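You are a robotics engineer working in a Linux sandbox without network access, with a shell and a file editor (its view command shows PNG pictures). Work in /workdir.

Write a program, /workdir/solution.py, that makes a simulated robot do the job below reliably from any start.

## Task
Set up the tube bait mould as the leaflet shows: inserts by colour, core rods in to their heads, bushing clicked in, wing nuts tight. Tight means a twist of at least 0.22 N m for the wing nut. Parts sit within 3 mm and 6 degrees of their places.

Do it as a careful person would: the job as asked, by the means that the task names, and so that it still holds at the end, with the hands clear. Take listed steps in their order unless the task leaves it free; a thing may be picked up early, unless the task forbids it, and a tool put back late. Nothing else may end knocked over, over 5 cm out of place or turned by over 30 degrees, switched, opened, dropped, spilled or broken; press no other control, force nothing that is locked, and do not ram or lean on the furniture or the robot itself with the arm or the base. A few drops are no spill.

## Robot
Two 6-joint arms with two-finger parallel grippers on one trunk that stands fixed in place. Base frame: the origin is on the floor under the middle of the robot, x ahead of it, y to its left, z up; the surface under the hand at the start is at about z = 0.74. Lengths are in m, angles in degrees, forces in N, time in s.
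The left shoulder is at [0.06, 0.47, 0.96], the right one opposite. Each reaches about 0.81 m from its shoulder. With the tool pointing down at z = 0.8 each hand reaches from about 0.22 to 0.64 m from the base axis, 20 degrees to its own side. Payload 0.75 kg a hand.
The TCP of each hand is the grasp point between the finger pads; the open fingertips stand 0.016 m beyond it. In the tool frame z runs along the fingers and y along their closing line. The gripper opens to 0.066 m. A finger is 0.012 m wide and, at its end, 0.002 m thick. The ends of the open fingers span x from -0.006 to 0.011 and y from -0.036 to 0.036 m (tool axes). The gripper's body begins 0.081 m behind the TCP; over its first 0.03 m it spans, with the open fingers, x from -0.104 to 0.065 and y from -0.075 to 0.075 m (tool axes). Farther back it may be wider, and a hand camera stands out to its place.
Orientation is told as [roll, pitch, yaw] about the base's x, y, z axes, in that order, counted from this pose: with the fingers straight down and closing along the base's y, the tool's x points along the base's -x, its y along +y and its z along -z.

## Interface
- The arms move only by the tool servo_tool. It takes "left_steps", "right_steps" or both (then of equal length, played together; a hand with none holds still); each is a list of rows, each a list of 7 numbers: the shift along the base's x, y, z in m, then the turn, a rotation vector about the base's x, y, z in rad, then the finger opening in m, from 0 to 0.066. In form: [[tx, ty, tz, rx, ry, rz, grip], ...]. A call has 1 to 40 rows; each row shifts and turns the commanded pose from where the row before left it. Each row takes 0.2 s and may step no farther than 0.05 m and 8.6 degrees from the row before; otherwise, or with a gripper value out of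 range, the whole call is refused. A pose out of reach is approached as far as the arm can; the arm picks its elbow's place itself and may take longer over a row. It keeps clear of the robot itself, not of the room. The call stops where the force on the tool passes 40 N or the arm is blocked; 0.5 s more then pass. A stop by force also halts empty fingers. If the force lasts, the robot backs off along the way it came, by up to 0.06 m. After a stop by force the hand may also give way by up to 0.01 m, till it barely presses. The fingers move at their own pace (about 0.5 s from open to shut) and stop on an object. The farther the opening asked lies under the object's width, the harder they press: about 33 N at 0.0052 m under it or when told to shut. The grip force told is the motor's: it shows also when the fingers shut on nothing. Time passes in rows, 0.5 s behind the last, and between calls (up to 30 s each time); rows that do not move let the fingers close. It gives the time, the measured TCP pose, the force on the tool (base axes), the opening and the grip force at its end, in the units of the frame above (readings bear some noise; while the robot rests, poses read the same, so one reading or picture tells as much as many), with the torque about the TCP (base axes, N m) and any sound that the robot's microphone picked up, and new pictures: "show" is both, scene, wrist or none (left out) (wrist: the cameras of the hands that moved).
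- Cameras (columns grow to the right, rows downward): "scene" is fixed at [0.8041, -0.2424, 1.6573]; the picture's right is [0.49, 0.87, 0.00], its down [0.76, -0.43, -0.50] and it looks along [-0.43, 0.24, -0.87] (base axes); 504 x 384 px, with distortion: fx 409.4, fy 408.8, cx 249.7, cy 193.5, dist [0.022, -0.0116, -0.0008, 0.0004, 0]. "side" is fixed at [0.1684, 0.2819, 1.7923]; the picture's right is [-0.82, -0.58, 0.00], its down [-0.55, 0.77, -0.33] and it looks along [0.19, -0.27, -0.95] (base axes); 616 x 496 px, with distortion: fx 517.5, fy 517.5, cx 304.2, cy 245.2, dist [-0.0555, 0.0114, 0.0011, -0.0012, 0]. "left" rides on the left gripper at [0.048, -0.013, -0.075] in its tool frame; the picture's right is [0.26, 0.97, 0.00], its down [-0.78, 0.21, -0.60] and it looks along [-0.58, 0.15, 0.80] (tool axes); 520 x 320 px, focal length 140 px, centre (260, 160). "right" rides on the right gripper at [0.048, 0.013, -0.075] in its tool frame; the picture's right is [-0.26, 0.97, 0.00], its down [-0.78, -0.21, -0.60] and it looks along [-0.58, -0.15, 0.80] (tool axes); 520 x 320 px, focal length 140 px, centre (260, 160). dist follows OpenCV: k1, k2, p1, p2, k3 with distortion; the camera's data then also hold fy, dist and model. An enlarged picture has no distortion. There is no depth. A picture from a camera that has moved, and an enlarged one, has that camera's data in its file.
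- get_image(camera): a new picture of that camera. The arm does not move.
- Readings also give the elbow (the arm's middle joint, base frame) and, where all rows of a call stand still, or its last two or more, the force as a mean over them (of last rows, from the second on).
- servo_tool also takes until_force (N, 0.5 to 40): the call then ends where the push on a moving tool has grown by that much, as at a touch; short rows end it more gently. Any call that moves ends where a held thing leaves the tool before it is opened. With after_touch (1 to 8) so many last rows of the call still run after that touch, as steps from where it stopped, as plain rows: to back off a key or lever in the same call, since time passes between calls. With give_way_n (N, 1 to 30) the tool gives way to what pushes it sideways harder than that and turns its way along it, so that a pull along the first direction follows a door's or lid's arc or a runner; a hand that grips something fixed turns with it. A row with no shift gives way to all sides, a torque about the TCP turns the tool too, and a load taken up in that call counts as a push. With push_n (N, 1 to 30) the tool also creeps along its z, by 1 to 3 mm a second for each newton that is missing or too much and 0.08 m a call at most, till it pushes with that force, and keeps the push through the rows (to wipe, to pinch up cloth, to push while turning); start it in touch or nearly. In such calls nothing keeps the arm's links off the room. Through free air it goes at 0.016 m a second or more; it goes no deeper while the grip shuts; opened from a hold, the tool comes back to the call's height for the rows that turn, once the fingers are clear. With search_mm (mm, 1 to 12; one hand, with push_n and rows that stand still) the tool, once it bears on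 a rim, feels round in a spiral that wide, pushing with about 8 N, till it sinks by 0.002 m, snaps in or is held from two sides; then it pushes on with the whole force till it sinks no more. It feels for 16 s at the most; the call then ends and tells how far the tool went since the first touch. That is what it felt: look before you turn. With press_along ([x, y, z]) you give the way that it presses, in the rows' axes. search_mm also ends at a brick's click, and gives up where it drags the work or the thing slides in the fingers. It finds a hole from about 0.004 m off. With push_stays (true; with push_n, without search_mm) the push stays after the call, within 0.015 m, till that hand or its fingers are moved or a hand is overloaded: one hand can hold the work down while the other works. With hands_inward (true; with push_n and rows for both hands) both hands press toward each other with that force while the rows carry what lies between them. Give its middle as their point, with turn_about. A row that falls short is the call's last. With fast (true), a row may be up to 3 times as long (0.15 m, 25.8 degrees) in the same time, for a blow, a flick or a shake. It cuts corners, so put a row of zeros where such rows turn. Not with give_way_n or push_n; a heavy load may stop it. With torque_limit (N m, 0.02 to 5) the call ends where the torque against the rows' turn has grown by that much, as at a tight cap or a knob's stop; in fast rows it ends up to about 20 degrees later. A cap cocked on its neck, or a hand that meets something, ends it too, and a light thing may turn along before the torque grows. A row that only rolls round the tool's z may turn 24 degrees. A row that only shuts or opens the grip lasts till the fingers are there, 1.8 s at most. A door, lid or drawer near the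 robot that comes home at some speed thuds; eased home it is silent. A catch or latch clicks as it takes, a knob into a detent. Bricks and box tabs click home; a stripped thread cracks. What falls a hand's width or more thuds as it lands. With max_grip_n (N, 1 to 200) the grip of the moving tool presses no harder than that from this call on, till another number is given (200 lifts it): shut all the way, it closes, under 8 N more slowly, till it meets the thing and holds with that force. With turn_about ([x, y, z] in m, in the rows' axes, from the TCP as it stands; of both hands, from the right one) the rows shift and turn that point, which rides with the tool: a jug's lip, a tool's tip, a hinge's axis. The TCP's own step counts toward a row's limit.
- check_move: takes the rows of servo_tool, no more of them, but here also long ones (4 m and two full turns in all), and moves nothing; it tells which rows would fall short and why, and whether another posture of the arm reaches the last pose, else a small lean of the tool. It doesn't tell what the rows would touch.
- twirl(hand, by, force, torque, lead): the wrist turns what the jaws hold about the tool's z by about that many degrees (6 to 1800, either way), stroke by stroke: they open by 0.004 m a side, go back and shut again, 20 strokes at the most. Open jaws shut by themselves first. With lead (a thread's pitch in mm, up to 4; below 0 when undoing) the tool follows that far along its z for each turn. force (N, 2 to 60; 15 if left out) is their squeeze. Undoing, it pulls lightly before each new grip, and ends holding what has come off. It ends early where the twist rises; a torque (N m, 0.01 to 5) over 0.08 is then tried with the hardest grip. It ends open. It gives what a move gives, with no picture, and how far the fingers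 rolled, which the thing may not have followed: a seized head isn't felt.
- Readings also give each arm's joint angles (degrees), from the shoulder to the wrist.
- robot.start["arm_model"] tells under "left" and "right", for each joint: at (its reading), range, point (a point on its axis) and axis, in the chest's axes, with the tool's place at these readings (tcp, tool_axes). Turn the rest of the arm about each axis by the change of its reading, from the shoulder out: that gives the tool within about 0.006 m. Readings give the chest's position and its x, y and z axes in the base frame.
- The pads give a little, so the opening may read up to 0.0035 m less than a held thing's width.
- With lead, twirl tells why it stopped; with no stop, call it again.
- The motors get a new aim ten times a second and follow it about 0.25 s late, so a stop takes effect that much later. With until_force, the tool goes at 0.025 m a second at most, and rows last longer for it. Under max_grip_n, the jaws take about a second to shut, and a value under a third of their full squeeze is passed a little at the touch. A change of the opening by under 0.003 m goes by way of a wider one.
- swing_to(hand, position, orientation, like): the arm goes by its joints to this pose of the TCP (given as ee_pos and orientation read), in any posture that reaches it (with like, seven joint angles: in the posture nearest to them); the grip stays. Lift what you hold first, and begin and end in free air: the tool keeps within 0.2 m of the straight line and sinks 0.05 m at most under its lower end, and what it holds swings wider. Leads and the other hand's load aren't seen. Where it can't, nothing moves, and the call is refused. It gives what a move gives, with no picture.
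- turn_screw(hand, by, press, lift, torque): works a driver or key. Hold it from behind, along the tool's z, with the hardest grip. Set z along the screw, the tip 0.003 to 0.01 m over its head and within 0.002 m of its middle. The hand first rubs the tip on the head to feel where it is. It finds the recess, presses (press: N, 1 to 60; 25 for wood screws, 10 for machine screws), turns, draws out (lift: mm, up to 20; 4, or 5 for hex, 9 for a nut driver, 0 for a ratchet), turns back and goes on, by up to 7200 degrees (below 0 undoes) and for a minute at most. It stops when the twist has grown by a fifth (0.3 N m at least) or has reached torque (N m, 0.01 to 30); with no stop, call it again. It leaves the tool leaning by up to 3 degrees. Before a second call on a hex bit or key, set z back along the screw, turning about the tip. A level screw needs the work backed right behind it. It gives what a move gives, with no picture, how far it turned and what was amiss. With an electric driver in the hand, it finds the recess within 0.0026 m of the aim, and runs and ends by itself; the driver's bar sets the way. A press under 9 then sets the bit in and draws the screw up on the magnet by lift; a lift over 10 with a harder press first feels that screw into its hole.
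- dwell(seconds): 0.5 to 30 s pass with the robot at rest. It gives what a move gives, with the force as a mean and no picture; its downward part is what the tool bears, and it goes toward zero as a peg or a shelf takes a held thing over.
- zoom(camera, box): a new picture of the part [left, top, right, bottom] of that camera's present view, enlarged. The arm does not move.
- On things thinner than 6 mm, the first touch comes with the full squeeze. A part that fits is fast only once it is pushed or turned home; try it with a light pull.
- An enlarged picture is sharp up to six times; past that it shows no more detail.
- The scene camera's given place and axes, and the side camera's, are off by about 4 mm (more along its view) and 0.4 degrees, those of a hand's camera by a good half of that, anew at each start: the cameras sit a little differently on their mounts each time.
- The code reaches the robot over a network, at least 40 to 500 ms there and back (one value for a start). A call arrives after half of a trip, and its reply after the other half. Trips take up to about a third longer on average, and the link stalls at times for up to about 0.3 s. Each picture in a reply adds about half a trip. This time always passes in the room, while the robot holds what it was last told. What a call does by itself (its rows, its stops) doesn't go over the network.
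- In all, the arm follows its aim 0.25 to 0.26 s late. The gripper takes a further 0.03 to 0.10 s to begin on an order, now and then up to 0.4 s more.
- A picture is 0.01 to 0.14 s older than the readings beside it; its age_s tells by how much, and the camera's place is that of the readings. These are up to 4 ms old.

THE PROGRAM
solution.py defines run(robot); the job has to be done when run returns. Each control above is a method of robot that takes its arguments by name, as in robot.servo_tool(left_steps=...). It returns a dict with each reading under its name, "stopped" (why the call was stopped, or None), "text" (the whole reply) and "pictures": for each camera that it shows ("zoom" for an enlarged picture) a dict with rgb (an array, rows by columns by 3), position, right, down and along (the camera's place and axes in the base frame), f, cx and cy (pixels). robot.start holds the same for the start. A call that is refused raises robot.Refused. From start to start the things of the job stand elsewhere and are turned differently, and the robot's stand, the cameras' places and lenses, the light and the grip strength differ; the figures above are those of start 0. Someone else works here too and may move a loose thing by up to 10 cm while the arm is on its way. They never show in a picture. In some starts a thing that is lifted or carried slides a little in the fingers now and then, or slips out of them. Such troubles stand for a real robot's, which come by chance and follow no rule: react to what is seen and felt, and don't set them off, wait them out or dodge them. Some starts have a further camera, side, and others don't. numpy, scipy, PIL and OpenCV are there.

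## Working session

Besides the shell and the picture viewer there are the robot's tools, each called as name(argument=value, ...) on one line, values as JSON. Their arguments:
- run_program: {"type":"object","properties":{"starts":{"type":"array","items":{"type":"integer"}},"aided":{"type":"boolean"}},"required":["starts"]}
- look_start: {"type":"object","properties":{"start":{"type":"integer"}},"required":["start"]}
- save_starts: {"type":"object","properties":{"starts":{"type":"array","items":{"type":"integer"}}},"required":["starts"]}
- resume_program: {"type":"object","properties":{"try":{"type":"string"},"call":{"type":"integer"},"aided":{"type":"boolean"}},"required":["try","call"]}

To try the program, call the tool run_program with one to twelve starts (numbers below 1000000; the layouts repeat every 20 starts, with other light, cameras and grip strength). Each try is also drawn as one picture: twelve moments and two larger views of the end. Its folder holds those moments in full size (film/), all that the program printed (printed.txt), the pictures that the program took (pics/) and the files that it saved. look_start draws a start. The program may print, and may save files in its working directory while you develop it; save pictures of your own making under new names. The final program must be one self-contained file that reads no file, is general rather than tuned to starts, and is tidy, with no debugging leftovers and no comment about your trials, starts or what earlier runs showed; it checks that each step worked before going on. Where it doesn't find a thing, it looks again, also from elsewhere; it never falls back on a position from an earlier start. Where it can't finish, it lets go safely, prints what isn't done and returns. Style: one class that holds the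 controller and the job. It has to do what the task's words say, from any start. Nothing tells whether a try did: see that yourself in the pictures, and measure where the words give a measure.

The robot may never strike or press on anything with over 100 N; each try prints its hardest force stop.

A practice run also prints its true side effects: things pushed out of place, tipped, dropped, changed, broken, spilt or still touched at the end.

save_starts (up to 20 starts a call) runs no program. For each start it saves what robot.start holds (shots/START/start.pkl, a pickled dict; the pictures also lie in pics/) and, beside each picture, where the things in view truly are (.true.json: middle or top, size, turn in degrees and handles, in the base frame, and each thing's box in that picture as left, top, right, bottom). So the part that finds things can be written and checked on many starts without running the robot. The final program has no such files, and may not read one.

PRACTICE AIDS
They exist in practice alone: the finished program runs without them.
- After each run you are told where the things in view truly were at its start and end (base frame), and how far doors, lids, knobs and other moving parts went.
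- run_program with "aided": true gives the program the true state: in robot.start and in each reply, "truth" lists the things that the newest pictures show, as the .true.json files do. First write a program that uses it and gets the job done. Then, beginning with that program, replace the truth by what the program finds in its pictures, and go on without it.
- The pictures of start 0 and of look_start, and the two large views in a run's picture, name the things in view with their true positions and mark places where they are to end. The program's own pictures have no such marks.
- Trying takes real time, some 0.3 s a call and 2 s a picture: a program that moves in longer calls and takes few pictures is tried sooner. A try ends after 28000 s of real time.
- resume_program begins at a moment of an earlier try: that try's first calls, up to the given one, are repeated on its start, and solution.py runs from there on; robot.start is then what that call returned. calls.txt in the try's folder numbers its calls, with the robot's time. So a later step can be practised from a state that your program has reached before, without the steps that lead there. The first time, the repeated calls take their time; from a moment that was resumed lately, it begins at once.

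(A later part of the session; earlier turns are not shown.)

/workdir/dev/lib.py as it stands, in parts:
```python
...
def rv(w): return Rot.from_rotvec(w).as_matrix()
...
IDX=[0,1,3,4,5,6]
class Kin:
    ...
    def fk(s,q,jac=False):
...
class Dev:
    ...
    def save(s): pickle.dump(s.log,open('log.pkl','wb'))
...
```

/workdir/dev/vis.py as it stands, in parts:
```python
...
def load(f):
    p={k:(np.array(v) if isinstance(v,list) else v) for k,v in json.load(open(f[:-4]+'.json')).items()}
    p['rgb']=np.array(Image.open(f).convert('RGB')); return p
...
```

```bash
cd /workdir && cat dev/lib.py dev/vis.py dev/geo.py dev/an8.py dev/exp.py v/m.py
```

```text
import numpy as np, pickle, time, os
from scipy.spatial.transform import Rotation as Rot
np.set_printoptions(precision=4,suppress=True,linewidth=200)
R0=np.diag([-1.,1,-1])
def Rof(o): return Rot.from_euler('xyz',o,degrees=True).as_matrix()@R0
def rv(w): return Rot.from_rotvec(w).as_matrix()
def logR(R): return Rot.from_matrix(R).as_rotvec()
IDX=[0,1,3,4,5,6]
class Kin:
    def __init__(s,start,h):
        m=start['arm_model'][h]; s.h=h
        c=np.array(start['chest position'])
        s.at=np.radians(m['at'])[IDX]; s.pt=np.array(m['point'])[IDX]+np.array([0,0,0.96]); s.ax=np.array(m['axis'])[IDX]
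        s.ax/=np.linalg.norm(s.ax,axis=1)[:,None]
        s.tcp=np.array(m['tcp'])+np.array([0,0,0.96]); s.R=Rot.from_matrix(np.array(m['tool_axes']).T).as_matrix()
        s.lim=np.radians(m['range'])[IDX]
    def fk(s,q,jac=False):
        R=np.eye(3);t=np.zeros(3);A=[];P=[]
        for i in range(6):
            A.append(R@s.ax[i]);P.append(R@s.pt[i]+t)
            Ri=rv(s.ax[i]*(q[i]-s.at[i])); t=t+R@(s.pt[i]-Ri@s.pt[i]); R=R@Ri
        p=R@s.tcp+t
        if jac:
            A=np.array(A);P=np.array(P)
            return p,R@s.R,np.vstack([np.cross(A,p-P).T,A.T])
        return p,R@s.R
    def ik(s,p,R,q):
        q=np.array(q,float)
        for k in range(60):
            pp,RR,J=s.fk(q,True)
            e=np.r_[p-pp,logR(R@RR.T)]
            if np.abs(e).max()<1e-7: break
            d=np.linalg.solve(J.T@J+1e-6*np.eye(6),J.T@e)
            q+=d*min(1,0.3/np.abs(d).max())
        return q,np.abs(e).max()
class Dev:
    def __init__(s,robot):
        s.robot=robot; s.r=robot.start; s.log=[('start',{},robot.start,None)]
        st=robot.start if 'arm_model' in robot.start else pickle.load(open('/workdir/shots/0/start.pkl','rb'))
        s.kin={h:Kin(st,h) for h in ('left','right')}
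        s.cmd={h:[np.array(s.r[h+'_ee_pos']),Rof(s.r[h+'_orientation'])] for h in s.kin}
        s.grip={h:0.066 for h in s.kin}
        s.out=open('log.txt','w')
    def p(s,*a): print(*a,file=s.out,flush=True)
    def call(s,name,tag=None,**kw):
        r=getattr(s.robot,name)(**kw)
        if 'left_ee_pos' in r: s.r=r
        s.log.append((name,dict(kw,tag=tag),r,{h:[x.copy() for x in s.cmd[h]] for h in s.cmd}))
        return r
    def q(s,h,r=None):
        r=r or s.r
        return np.radians(r[h+'_joint angles'])[IDX]
    def pose(s,h): return np.array(s.r[h+'_ee_pos']),Rof(s.r[h+'_orientation'])
    def path(s,h,poses,show='none',g=None,tail=0,tag=None,**kw):
        if g is not None: s.grip[h]=g
        rows=[]
        for p,R in poses:
            rows.append([*map(float,p-s.cmd[h][0]),*map(float,logR(R@s.cmd[h][1].T)),s.grip[h]]); s.cmd[h]=[np.array(p,float),R]
        rows+=[[0,0,0,0,0,0,s.grip[h]]]*tail
        return s.call('servo_tool',tag=tag,**{h+'_steps':rows},show=show,**kw)
    def go(s,h,p,R=None,step=0.03,n=None,**kw):
        p=np.array(p,float); p0,Ra=s.cmd[h]
        if R is None: R=Ra
        elif np.ndim(R)==1: R=Rof(R)
        w=logR(R@Ra.T)
        n=n or int(max(1,np.ceil(np.linalg.norm(p-p0)/step),np.ceil(np.degrees(np.linalg.norm(w))/8)))
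        return s.path(h,[(p0+(p-p0)*k/n,rv(w*k/n)@Ra) for k in range(1,n+1)],**kw)
    def zoom_at(s,cam,pic,P,fac=6,tag=None):
        d=np.array(P)-pic['position']; z=d@pic['along']
        u=pic['f']*(d@pic['right'])/z+pic['cx']; v=pic['f']*(d@pic['down'])/z+pic['cy']
        H,W=pic['rgb'].shape[:2]; w,hh=W/fac/2,H/fac/2
        u=np.clip(u,w,W-w);v=np.clip(v,hh,H-hh)
        return s.call('zoom',tag=tag,camera=cam,box=[int(round(x)) for x in (u-w,v-hh,u+w,v+hh)])
    def save(s): pickle.dump(s.log,open('log.pkl','wb'))
SH={'left':np.array([.06,.47,.96]),'right':np.array([.06,-.47,.96])}
def toolR(yaw,tilt=0,az=None):
    """yaw deg; lean of the tip toward azimuth az by tilt"""
    az=yaw if az is None else az
    a=np.radians(az)
    return rv(np.radians(tilt)*np.array([np.sin(a),-np.cos(a),0]))@rv([0,0,np.radians(yaw)])@R0
def campose(start,h):
    p=start['pictures'][h]; R=Rof(start[h+'_orientation']); t=np.array(start[h+'_ee_pos'])
    return R.T@(p['position']-t), R.T@np.array([p['right'],p['down'],p['along']]).T
CAM={}
for _h,_s in (('left',-1),('right',1)):
    _R=np.array([[-0.26*_s,0.97,0],[-0.78,-0.21*_s,-0.6],[-0.58,-0.15*_s,0.8]]).T
    CAM[_h]=(np.array([.048,.013*_s,-.075]),Rot.from_matrix(_R).as_matrix())
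def campic(d,h):
    p,R=d.pose(h); c,Rc=CAM[h]; Rw=R@Rc
    return dict(position=p+R@c,right=Rw[:,0],down=Rw[:,1],along=Rw[:,2],f=140.3,cx=260,cy=160,rgb=np.zeros((320,520,3)))
def ik0(k,p,R):
    h=k.h; d=p-R[:,2]*0.2-SH[h]; a=np.arctan2(d[1],d[0])*(1 if h=='right' else -1)
    best=None
    for q6 in (-2,0,2):
        q,e=k.ik(p,R,[a,0.4,1.4,0,1.0,q6])
        q[5]=(q[5]+np.pi)%(2*np.pi)-np.pi
        if e<1e-5 and q[4]>0 and abs(q[3])<2 and q[2]>0.3: return q
    return None
def jmove(d,h,q1,**kw):
    k=d.kin[h]; q0,_=k.ik(*d.cmd[h],d.q(h))
    n=1
    while True:
        P=[k.fk(q0+(q1-q0)*i/n) for i in range(n+1)]
        if all(np.linalg.norm(b[0]-a[0])<.04 and np.linalg.norm(logR(b[1]@a[1].T))<np.radians(8.3) for a,b in zip(P,P[1:])): break
        n+=1
    P=[(np.r_[p[:2],max(p[2],0.84)],R) for p,R in P[1:]]
    for i in range(0,len(P),40): r=d.path(h,P[i:i+40],**kw)
    return r
import numpy as np, cv2, json, glob, pickle
from PIL import Image
np.set_printoptions(precision=4,suppress=True,linewidth=200)
def load(f):
    p={k:(np.array(v) if isinstance(v,list) else v) for k,v in json.load(open(f[:-4]+'.json')).items()}
    p['rgb']=np.array(Image.open(f).convert('RGB')); return p
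def proj(p,P):
    d=np.asarray(P)-p['position']; z=d@p['along']
    return np.stack([p['f']*(d@p['right'])/z+p['cx'],p['f']*(d@p['down'])/z+p['cy']],-1)
def rect(p,c,w,h,res=0.00025,grid=0.01):
    """top view: up=+x, left=+y"""
    xs=c[0]+h/2-np.arange(int(h/res))*res; ys=c[1]+w/2-np.arange(int(w/res))*res
    X,Y=np.meshgrid(xs,ys,indexing='ij')
    uv=proj(p,np.stack([X,Y,np.full_like(X,c[2])],-1)).astype(np.float32)
    im=cv2.remap(p['rgb'],uv[...,0]-.5,uv[...,1]-.5,cv2.INTER_CUBIC)
    if grid:
        for x in np.arange(np.ceil(xs[-1]/grid),xs[0]/grid)*grid:
            v=int(round((xs[0]-x)/res)); im[v,::4]=(255,255,0); cv2.putText(im,'%d'%round(x*1000),(0,v),0,.35,(255,255,0))
        for y in np.arange(np.ceil(ys[-1]/grid),ys[0]/grid)*grid:
            u=int(round((ys[0]-y)/res)); im[::4,u]=(255,255,0); cv2.putText(im,'%d'%round(y*1000),(u,10),0,.35,(255,255,0))
    return im
def save(f,im): Image.fromarray(im).save(f)
import pickle,glob,sys
src=''.join(open(f'/workdir/src/{f}').read() for f in ('00_head.py','10_shapes.py','20_image.py'))
exec(src)
from PIL import Image
np.set_printoptions(precision=4,suppress=True,linewidth=200)
def overlay(shot,items,crop=None,k=2,size=None):
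    im=cv2.resize(shot.rgb,None,fx=k,fy=k,interpolation=cv2.INTER_CUBIC)
    allp=[]
    for model,pose in items:
        e=visible_edges(shot,model,pose)
        if len(e)==0: continue
        uv=pixels(shot,carry(pose,e[:,:3])); allp.append(uv)
        for p in uv: cv2.circle(im,(int(p[0]*k*16-8),int(p[1]*k*16-8)),14,(255,0,255),-1,cv2.LINE_AA,4)
    if crop and allp:
        uv=np.vstack(allp)*k; c=(uv.min(0)+uv.max(0))/2; r=np.ptp(uv,axis=0).max()*.6+8
        im=cv2.resize(cv2.getRectSubPix(im,(int(2*r),int(2*r)),tuple(map(float,c))),(crop,crop),interpolation=cv2.INTER_AREA)
    return im
def grid(ims,cols,f='/workdir/v/a.png'):
    h=max(i.shape[0] for i in ims);w=max(i.shape[1] for i in ims)
    W=np.zeros((h*((len(ims)+cols-1)//cols),w*cols,3),np.uint8)
    for k,i in enumerate(ims): W[k//cols*h:k//cols*h+i.shape[0],k%cols*w:k%cols*w+i.shape[1]]=i
    Image.fromarray(W).save(f)
from geo import *
from lib import Kin,IDX,Rof
L=pickle.load(open('../runs/005_start0/log.pkl','rb'))
OFF={'left':[1.1,.3,.1,-3.9,-2,-1.3],'right':[-.3,.1,-.1,1,-.2,-2.7]}; BASE={'left':[-.004,-.004,0],'right':[-.0008,-.0007,0]}
S={}
for i,(n,kw,r,c) in enumerate(L):
    if n=='zoom' and kw['camera'] in HANDS:
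        h=kw['camera'];k=Kin(L[0][2],h); s=make_shot(r['pictures']['zoom']); q=np.radians(L[i-1][2][h+'_joint angles'])[IDX]
        p,R=k.fk(q); p2,R2=k.fk(q+np.radians(OFF[h])); s.pose=frame(p2+BASE[h],R2)@inverse(frame(p,R))@s.pose
        S.setdefault(kw['tag'].rstrip('012'),[]).append(s)
if __name__=='__main__':
  ims=[]
  for tag,m,T in (('nut',nut_shape(),frame([.385,.385,.759],turn(Z*-.2))),('washer',washer_shape(),frame([.41,.275,.7615])),('knob',lid_shape(),frame([.535,.34,.763])),('stud',mould_shape(),frame([.485,.05,.776])),
     ('bush',bushing_shape(),frame([.385,-.063,.762])),('pin',pin_shape(),frame([.303,-.042,.766])),('ins',insert_shape(),frame([.415,-.27,.759])),('rod',rod_shape(),frame([.5005,-.292,.765],swing(Z,X)))):
    for s in S[tag]:
        sc,sh=slide_match(s,m,T,60,3); T1=shifted(T,s.pose[:3,:2]@sh/s.f*((T[:3,3]-s.pose[:3,3])@s.pose[:3,2]))
        r=fit([s],m,T1,spread(.004,.004,.004,.02,.02,.2),widths=(6,5,4,3,2,1.5,1,1))
        print(tag,round(sc,2),round(r.score,2),r.count,(r.pose[:3,3]*1000).round(1),(difference(r.pose,T)[3:]/DEG).round(1))
        ims.append(overlay(s,[(m,r.pose)],crop=480,k=3))
  grid(ims,4)
from lib import *
def run(robot):
    d=Dev(robot)
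    rng=np.random.default_rng(2)
    try:
        d.go('right',[0.30,-0.42,0.95])
        h='left';k=d.kin[h]
        p=np.array([.47,.02,.87]);R=toolR(-20,25,-47)
        q0=ik0(k,p,R); jmove(d,h,q0)
        r=d.call('swing_to',hand=h,position=list(p),orientation=list(Rot.from_matrix(R@R0).as_euler('xyz',degrees=True)),tag='swing'); d.p(r['text'])
        d.cmd[h]=[p,R]
        amp=np.radians([.05,.1,.1,.1,.1,.1]); a=0
        for s in [10,10,5]+[1]*16+[-2]*8+[-1]*18:
            a+=s; d.path(h,[k.fk(q0+amp*a)],tag=('fine',a))
        for i in range(45):
            p=rng.uniform([.3,-.05,.85],[.52,.35,.92]); az=np.degrees(np.arctan2(*(p-SH[h])[1::-1]))
            R=toolR(az+rng.uniform(-90,90),rng.uniform(0,40),az+rng.uniform(-30,30)); q=ik0(k,p,R)
            if q is None or q[4]<.35 or q[2]<.7 or abs(q[5])>2.8: continue
            jmove(d,h,q,tag='big'); d.path(h,[],tail=2,tag='rest')
            for j in range(3):
                q2=q+np.radians([1,1.6,1.6,1.5,1.5,1.5])*rng.choice([-1,1],6)
                qa=k.ik(*d.cmd[h],q)[0]; n=1+2*j
                d.path(h,[k.fk(qa+(q2-qa)*(t+1)/n) for t in range(n)],tag=('small',n))
    finally: d.save()
#!/usr/bin/env python3
"""montage: m.py out.png cols scale files..."""
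import sys
from PIL import Image, ImageDraw
out,cols,sc=sys.argv[1],int(sys.argv[2]),float(sys.argv[3])
ims=[Image.open(f).convert('RGB') for f in sys.argv[4:]]
w=int(max(i.width for i in ims)*sc);h=int(max(i.height for i in ims)*sc)
W=Image.new('RGB',(w*cols,h*((len(ims)+cols-1)//cols)))
for k,(i,f) in enumerate(zip(ims,sys.argv[4:])):
    i=i.resize((int(i.width*sc),int(i.height*sc)),Image.LANCZOS)
    ImageDraw.Draw(i).text((3,3),f.split('/')[-1][:-4],fill=(255,255,0))
    W.paste(i,((k%cols)*w,(k//cols)*h))
W.save(out)
```

View /workdir/start0/pics/000_scene.png

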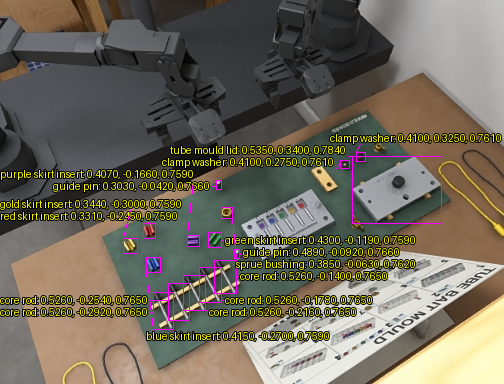

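View /workdir/start0/pics/000_side.png

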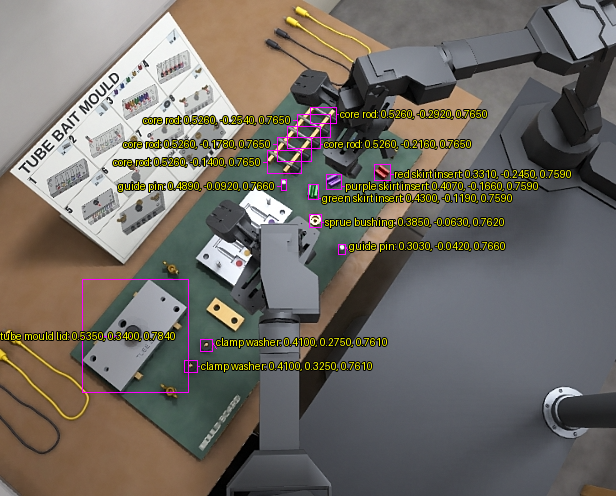

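```bash
cd /workdir && ls runs/002_start0/pics runs/003_start0/pics runs/004_start0/pics runs/005_start0/pics | grep -v json | tr '\n' ' '; cat start0/pics/000_scene.true.json 2>/dev/null | head -50; cat shots/0/pics/*scene.true.json | head -c 3000
```

```text
runs/002_start0/pics: 000_left.png 000_right.png 000_scene.png 000_side.png 001_zoom.png 002_zoom.png 003_zoom.png 004_zoom.png 005_zoom.png 006_zoom.png 007_zoom.png 008_zoom.png 009_zoom.png  runs/003_start0/pics: 000_left.png 000_right.png 000_scene.png 000_side.png 002_right.png 007_right.png 008_right.png 009_zoom.png 011_zoom.png 012_zoom.png 013_zoom.png 073_right.png 073_scene.png 074_zoom.png  runs/004_start0/pics: 000_left.png 000_right.png 000_scene.png 000_side.png 004_scene.png 005_zoom.png 006_zoom.png 007_zoom.png 008_zoom.png 009_zoom.png 010_side.png 011_zoom.png 012_zoom.png 013_zoom.png 015_zoom.png 016_zoom.png  runs/005_start0/pics: 000_left.png 000_right.png 000_scene.png 000_side.png 006_zoom.png 011_zoom.png 016_zoom.png 021_zoom.png 026_zoom.png 031_zoom.png 036_zoom.png 040_zoom.png 045_zoom.png 053_zoom.png 058_zoom.png 063_zoom.png 068_zoom.png 073_zoom.png 078_zoom.png 082_zoom.png 084_zoom.png {"time_s": 0.0, "things": [{"name": "guide pin", "centre": [0.303, -0.042, 0.766], "size": [0.012, 0.012, 0.03], "yaw": -22.0, "tilt": 0, "foot_top_z": [0.751, 0.781], "box": [216, 180, 221, 189]}, {"name": "guide pin", "centre": [0.489, -0.092, 0.766], "size": [0.012, 0.012, 0.03], "yaw": -31.0, "tilt": 0, "foot_top_z": [0.751, 0.781], "box": [234, 249, 239, 258]}, {"name": "red skirt insert", "centre": [0.331, -0.245, 0.759], "size": [0.02, 0.026, 0.016], "yaw": -95.0, "tilt": 0, "foot_top_z": [0.751, 0.767], "box": [143, 223, 155, 238]}, {"name": "core rod", "centre": [0.526, -0.14, 0.765], "size":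 [0.015, 0.015, 0.087], "yaw": -90.0, "tilt": 90, "foot_top_z": [0.757, 0.774], "box": [214, 260, 236, 293]}, {"name": "gold skirt insert", "centre": [0.344, -0.3, 0.759], "size": [0.02, 0.026, 0.016], "yaw": -83.0, "tilt": 0, "foot_top_z": [0.751, 0.767], "box": [123, 238, 137, 253]}, {"name": "core rod", "centre": [0.526, -0.178, 0.765], "size": [0.015, 0.015, 0.087], "yaw": -90.0, "tilt": 90, "foot_top_z": [0.757, 0.774], "box": [199, 267, 221, 302]}, {"name": "green skirt insert", "centre": [0.43, -0.119, 0.759], "size": [0.02, 0.026, 0.016], "yaw": -153.0, "tilt": 0, "foot_top_z": [0.751, 0.767], "box": [208, 232, 221, 247]}, {"name": "core rod", "centre": [0.526, -0.216, 0.765], "size": [0.015, 0.015, 0.087], "yaw": -90.0, "tilt": 90, "foot_top_z": [0.757, 0.774], "box": [183, 275, 205, 310]}, {"name": "blue skirt insert", "centre": [0.415, -0.27, 0.759], "size": [0.02, 0.026, 0.016], "yaw": -90.0, "tilt": 0, "foot_top_z": [0.751, 0.767], "box": [146, 257, 160, 272]}, {"name": "core rod", "centre": [0.526, -0.254, 0.765], "size": [0.015, 0.015, 0.087], "yaw": -90.0, "tilt": 90, "foot_top_z": [0.757, 0.774], "box": [168, 283, 189, 320]}, {"name": "purple skirt insert", "centre": [0.407, -0.166, 0.759], "size": [0.02, 0.026, 0.016], "yaw": -25.0, "tilt": 0, "foot_top_z": [0.751, 0.767], "box": [187, 235, 199, 246]}, {"name": "core rod", "centre": [0.526, -0.292, 0.765], "size": [0.015, 0.015, 0.087], "yaw": -90.0, "tilt": 90, "foot_top_z": [0.757, 0.774], "box": [153, 292, 173, 329]}, {"name": "tube mould lid", "centre": [0.535, 0.34, 0.784], "size": [0.2, 0.1, 0.042], "yaw": -90.0, "tilt": 0, "foot_top_z": [0.763, 0.805], "box": [352, 156, 441, 223]}, {"name": "clamp washer", "centre": [0.41, 0.275, 0.761], "size": [0.024, 0.024, 0.005], "yaw": -90.0, "tilt": 0, "foot_top_z":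 [0.759, 0.764], "box": [340, 160, 349, 168]}, {"name": "clamp washer", "centre": [0.41, 0.325, 0.761], "size": [0.024, 0.024, 0.005], "yaw": -90.0, "tilt": 0, "foot_top_z": [0.759, 0.764], "box": [356, 152, 365, 161]}, {"name": "sprue bushing", "centre": [0.385, -0.063, 0.762], "size": [0.025, 0.025, 0.023], "yaw": 37.0, "tilt": 0, "foot_top_z": [0.751, 0.774], "box": [221, 207, 232, 218]}]}
```

```bash
cd /workdir && python3 v/m.py v/a.png 3 1.0 runs/002_start0/pics/00[1-9]_zoom.png && python3 v/m.py v/b.png 4 0.9 runs/005_start0/pics/*zoom.png
```

```text
(no output)
```

View /workdir/v/a.png

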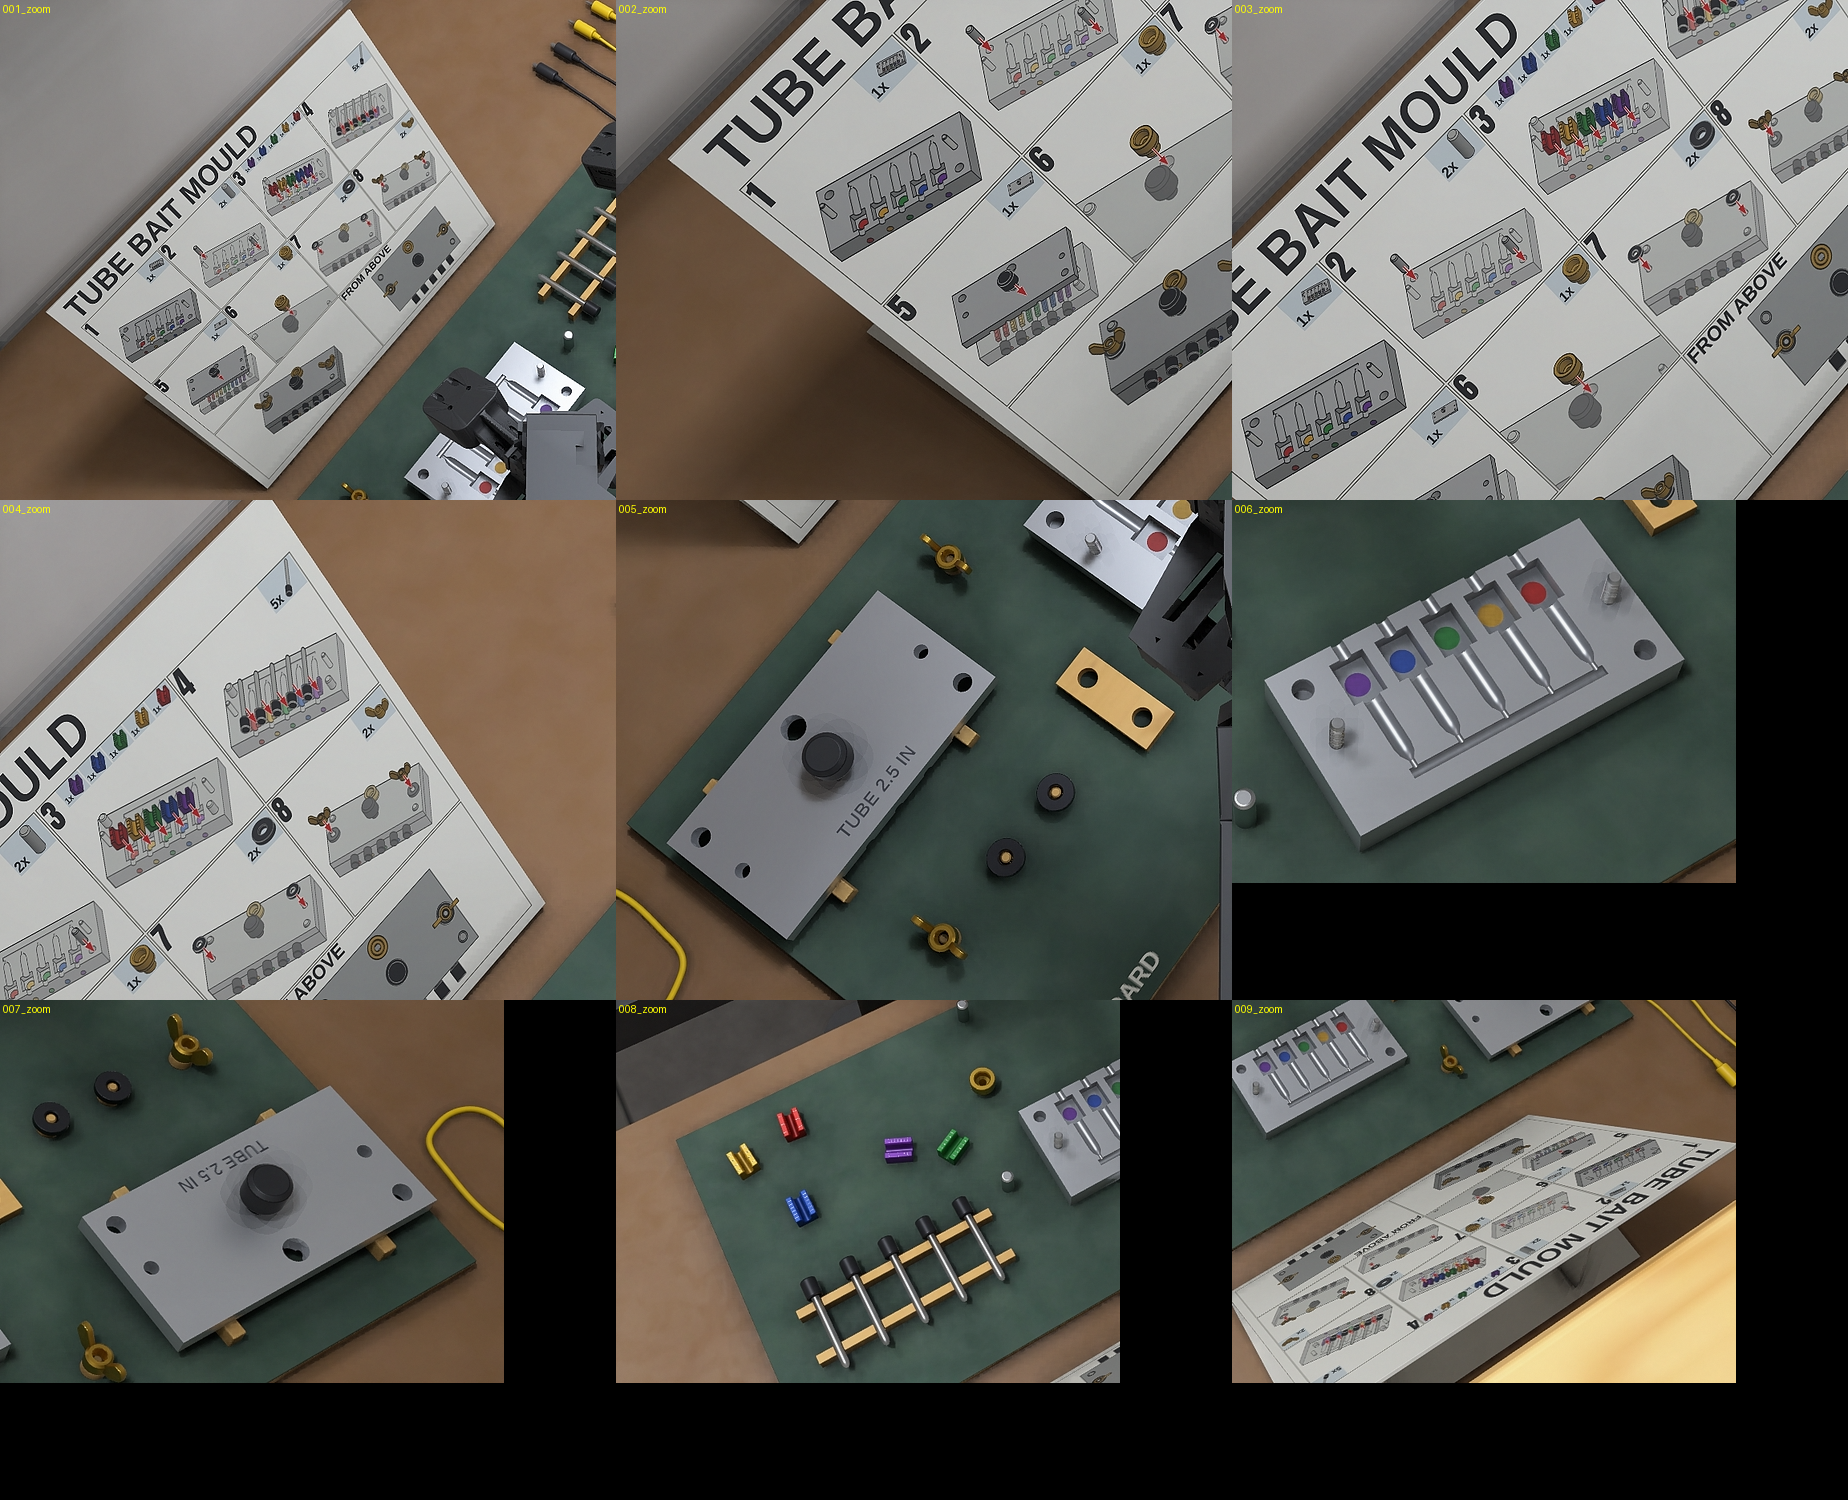

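View /workdir/v/b.png

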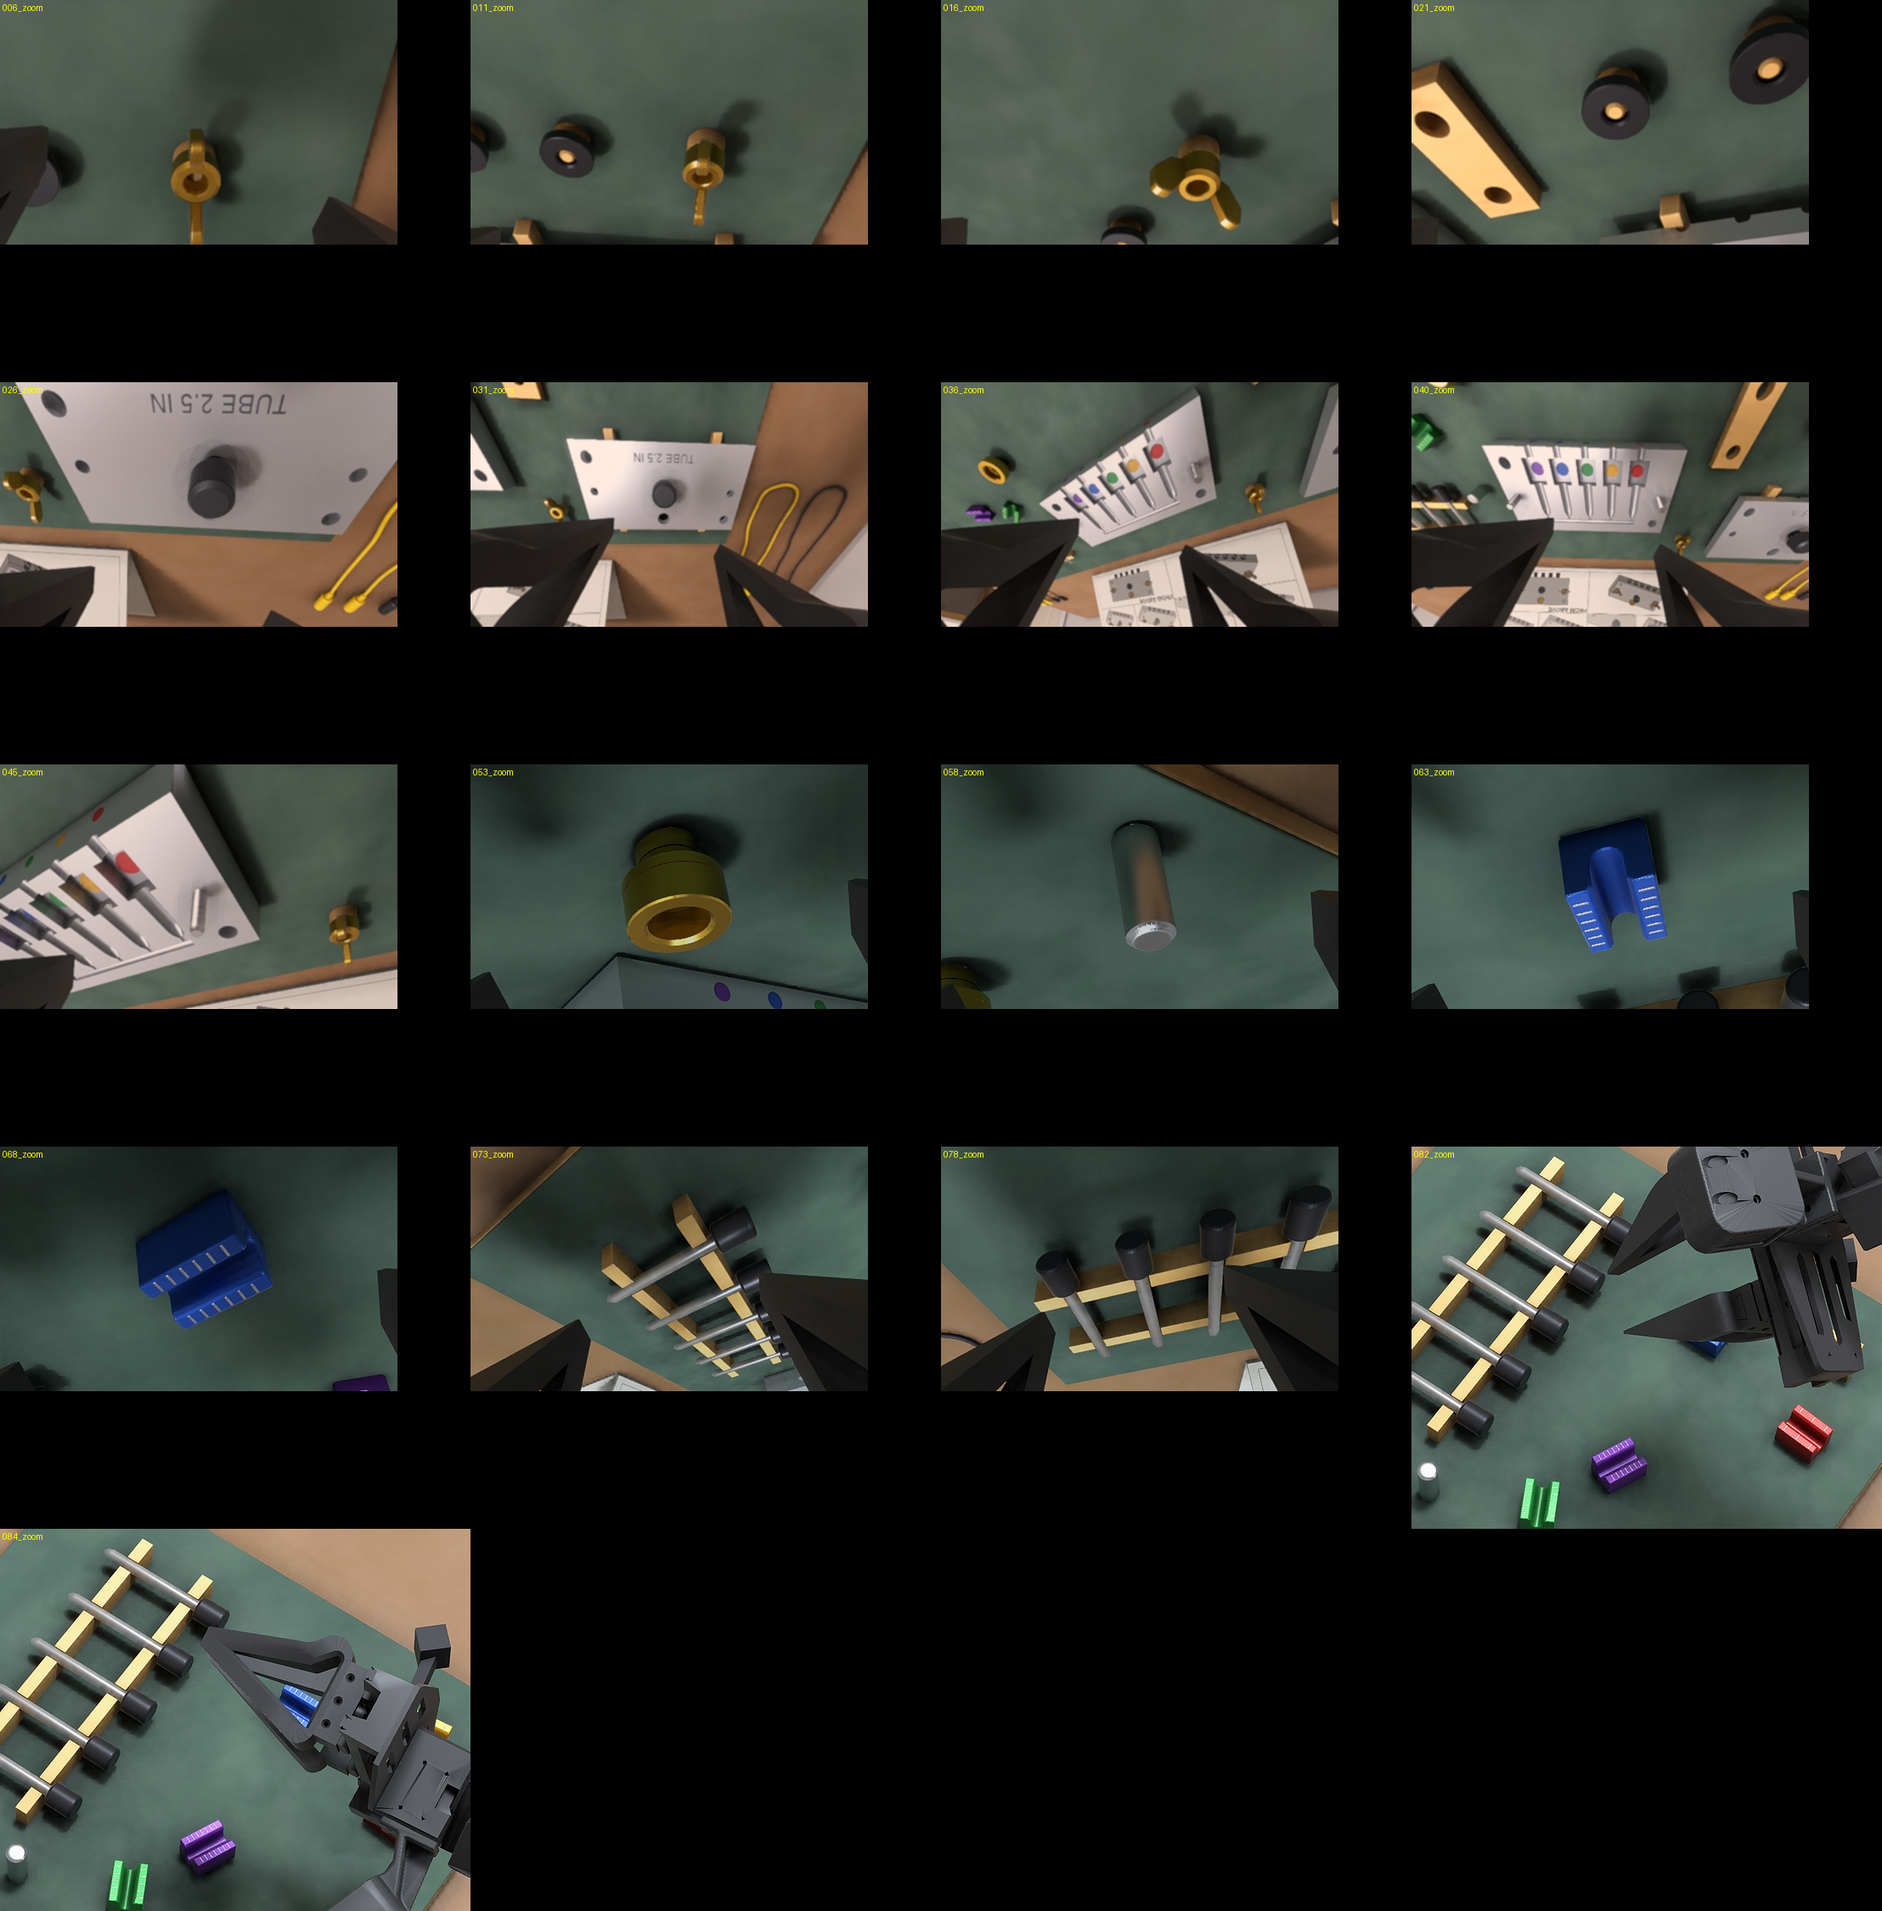

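```bash
cd /workdir/dev && cat > t1.py <<'E'
from lib import *
for s in (0,5):
  st=pickle.load(open(f'/workdir/shots/{s}/start.pkl','rb'))
  print(st['chest position'],st['chest axes'])
  for h in ('left','right'):
    k=Kin(st,h)
    if s==0 and h=='left': print(st['arm_model'][h])
    R=np.eye(3);t=np.zeros(3)
    for i in range(6):
        print(h,i,R@k.ax[i],R@k.pt[i]+t,np.degrees(k.lim[i]).round())
        Ri=rv(k.ax[i]*(0-k.at[i])); t=t+R@(k.pt[i]-Ri@k.pt[i]); R=R@Ri
    print(R@k.tcp+t,(R@k.R).T.round(4).tolist())
    p,Rr=k.fk(np.radians(st[h+'_joint angles'])[IDX]); print('err',(p-st[h+'_ee_pos'])*1000)
E
python3 t1.py
```

```text
[0.0001, -0.0002, 0.9601] [[1.0, 0.0004, 0.0], [-0.0004, 1.0, 0.0], [0.0, 0.0, 1.0]]
{'at': [51.21, 12.78, 0.01, 83.31, 0.02, 84.84, 51.02], 'range': [[-175.0, 175.0], [-104.0, 70.0], [0.0, 0.0], [2.0, 178.0], [-175.0, 175.0], [-105.0, 126.0], [-175.0, 175.0]], 'point': [[0.06, 0.47, -0.048], [0.06, 0.47, 0.0], [0.06, 0.47, 0.0], [0.138, 0.373, 0.2794], [0.2626, 0.218, 0.2582], [0.3249, 0.1405, 0.2476], [0.3237, 0.1418, 0.1428]], 'axis': [[0.0, 0.0, -1.0], [0.7794, 0.6265, 0.0], [0.0, 0.0, 0.0], [0.7794, 0.6265, 0.0], [-0.623, 0.775, 0.1061], [0.7794, 0.6265, -0.0004], [0.0105, -0.0124, 0.9999]], 'slides': [False, False, False, False, False, False, False], 'tcp': [0.3228, 0.143, 0.0478], 'tool_axes': [[-1.0, 0.0024, 0.0098], [0.0025, 0.9999, 0.0124], [-0.0097, 0.0124, -0.9999]]}
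left 0 [ 0.  0. -1.] [0.06  0.47  0.912] [-175.  175.]
left 1 [-0.0001  1.      0.    ] [0.06 0.47 0.96] [-104.   70.]
left 2 [-0.0001  1.     -0.    ] [0.1196 0.47   1.26  ] [  2. 178.]
left 3 [-0. -0. -1.] [0.1196 0.47   1.46  ] [-175.  175.]
left 4 [-0.  1.  0.] [0.1196 0.47   1.56  ] [-105.  126.]
left 5 [-0.      0.0001 -1.    ] [0.1196 0.47   1.6648] [-175.  175.]
[0.1195 0.47   1.7598] [[1.0, -0.0008, 0.0008], [0.0008, 1.0, 0.0], [-0.0008, -0.0, 1.0]]
err [ 0.2344 -0.2638 -0.0972]
right 0 [0. 0. 1.] [ 0.06   -0.47    0.9119] [-175.  175.]
right 1 [0. 1. 0.] [ 0.06 -0.47  0.96] [-104.   70.]
right 2 [0. 1. 0.] [ 0.1195 -0.47    1.26  ] [  2. 178.]
right 3 [-0. -0.  1.] [ 0.1195 -0.4699  1.46  ] [-175.  175.]
right 4 [ 0.0001  1.     -0.    ] [ 0.1195 -0.4699  1.56  ] [-105.  126.]
right 5 [-0.0001  0.0001  1.    ] [ 0.1194 -0.47    1.6647] [-175.  175.]
[ 0.1194 -0.47    1.7597] [[1.0, 0.0007, 0.0009], [-0.0007, 1.0, -0.0001], [-0.0009, 0.0001, 1.0]]
err [ 0.0163 -0.1187 -0.2974]
[-0.0001, 0.0, 0.9599] [[1.0, 0.0, 0.0], [0.0, 1.0, 0.0], [0.0, 0.0, 1.0]]
left 0 [ 0.  0. -1.] [0.06  0.47  0.912] [-175.  175.]
left 1 [0.0001 1.     0.    ] [0.06 0.47 0.96] [-104.   70.]
left 2 [ 0.0001  1.     -0.    ] [0.1195 0.47   1.26  ] [  2. 178.]
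left 3 [ 0.  0. -1.] [0.1195 0.47   1.46  ] [-175.  175.]
left 4 [ 0.0001  1.     -0.    ] [0.1195 0.47   1.56  ] [-105.  126.]
left 5 [-0.  0. -1.] [0.1194 0.47   1.6647] [-175.  175.]
[0.1194 0.47   1.7597] [[1.0, -0.0009, 0.0008], [0.0009, 1.0, -0.0], [-0.0008, 0.0, 1.0]]
err [-0.1262 -0.3994  0.3995]
right 0 [0. 0. 1.] [ 0.06   -0.47    0.9119] [-175.  175.]
right 1 [-0.  1.  0.] [ 0.06 -0.47  0.96] [-104.   70.]
right 2 [-0.  1. -0.] [ 0.1195 -0.47    1.26  ] [  2. 178.]
right 3 [ 0. -0.  1.] [ 0.1196 -0.47    1.46  ] [-175.  175.]
right 4 [0. 1. 0.] [ 0.1195 -0.47    1.5601] [-105.  126.]
right 5 [ 0. -0.  1.] [ 0.1196 -0.47    1.6648] [-175.  175.]
[ 0.1195 -0.4699  1.7598] [[1.0, 0.0008, 0.0008], [-0.0008, 1.0, 0.0], [-0.0008, -0.0, 1.0]]
err [-0.2377  0.0302  0.0693]
```

```bash
cd /workdir && python3 - <<'E'
from PIL import Image
im=Image.open('v/scenes0.png'); print(im.size)
import glob
W=Image.new('RGB',(5*400,4*322))
for s in range(20):
    W.paste(Image.open(glob.glob(f'shots/{s}/pics/*side.png')[0]).resize((400,322),Image.LANCZOS),(s%5*400,s//5*322))
W.save('v/a.png')
E
```

```text
(2016, 1152)
```

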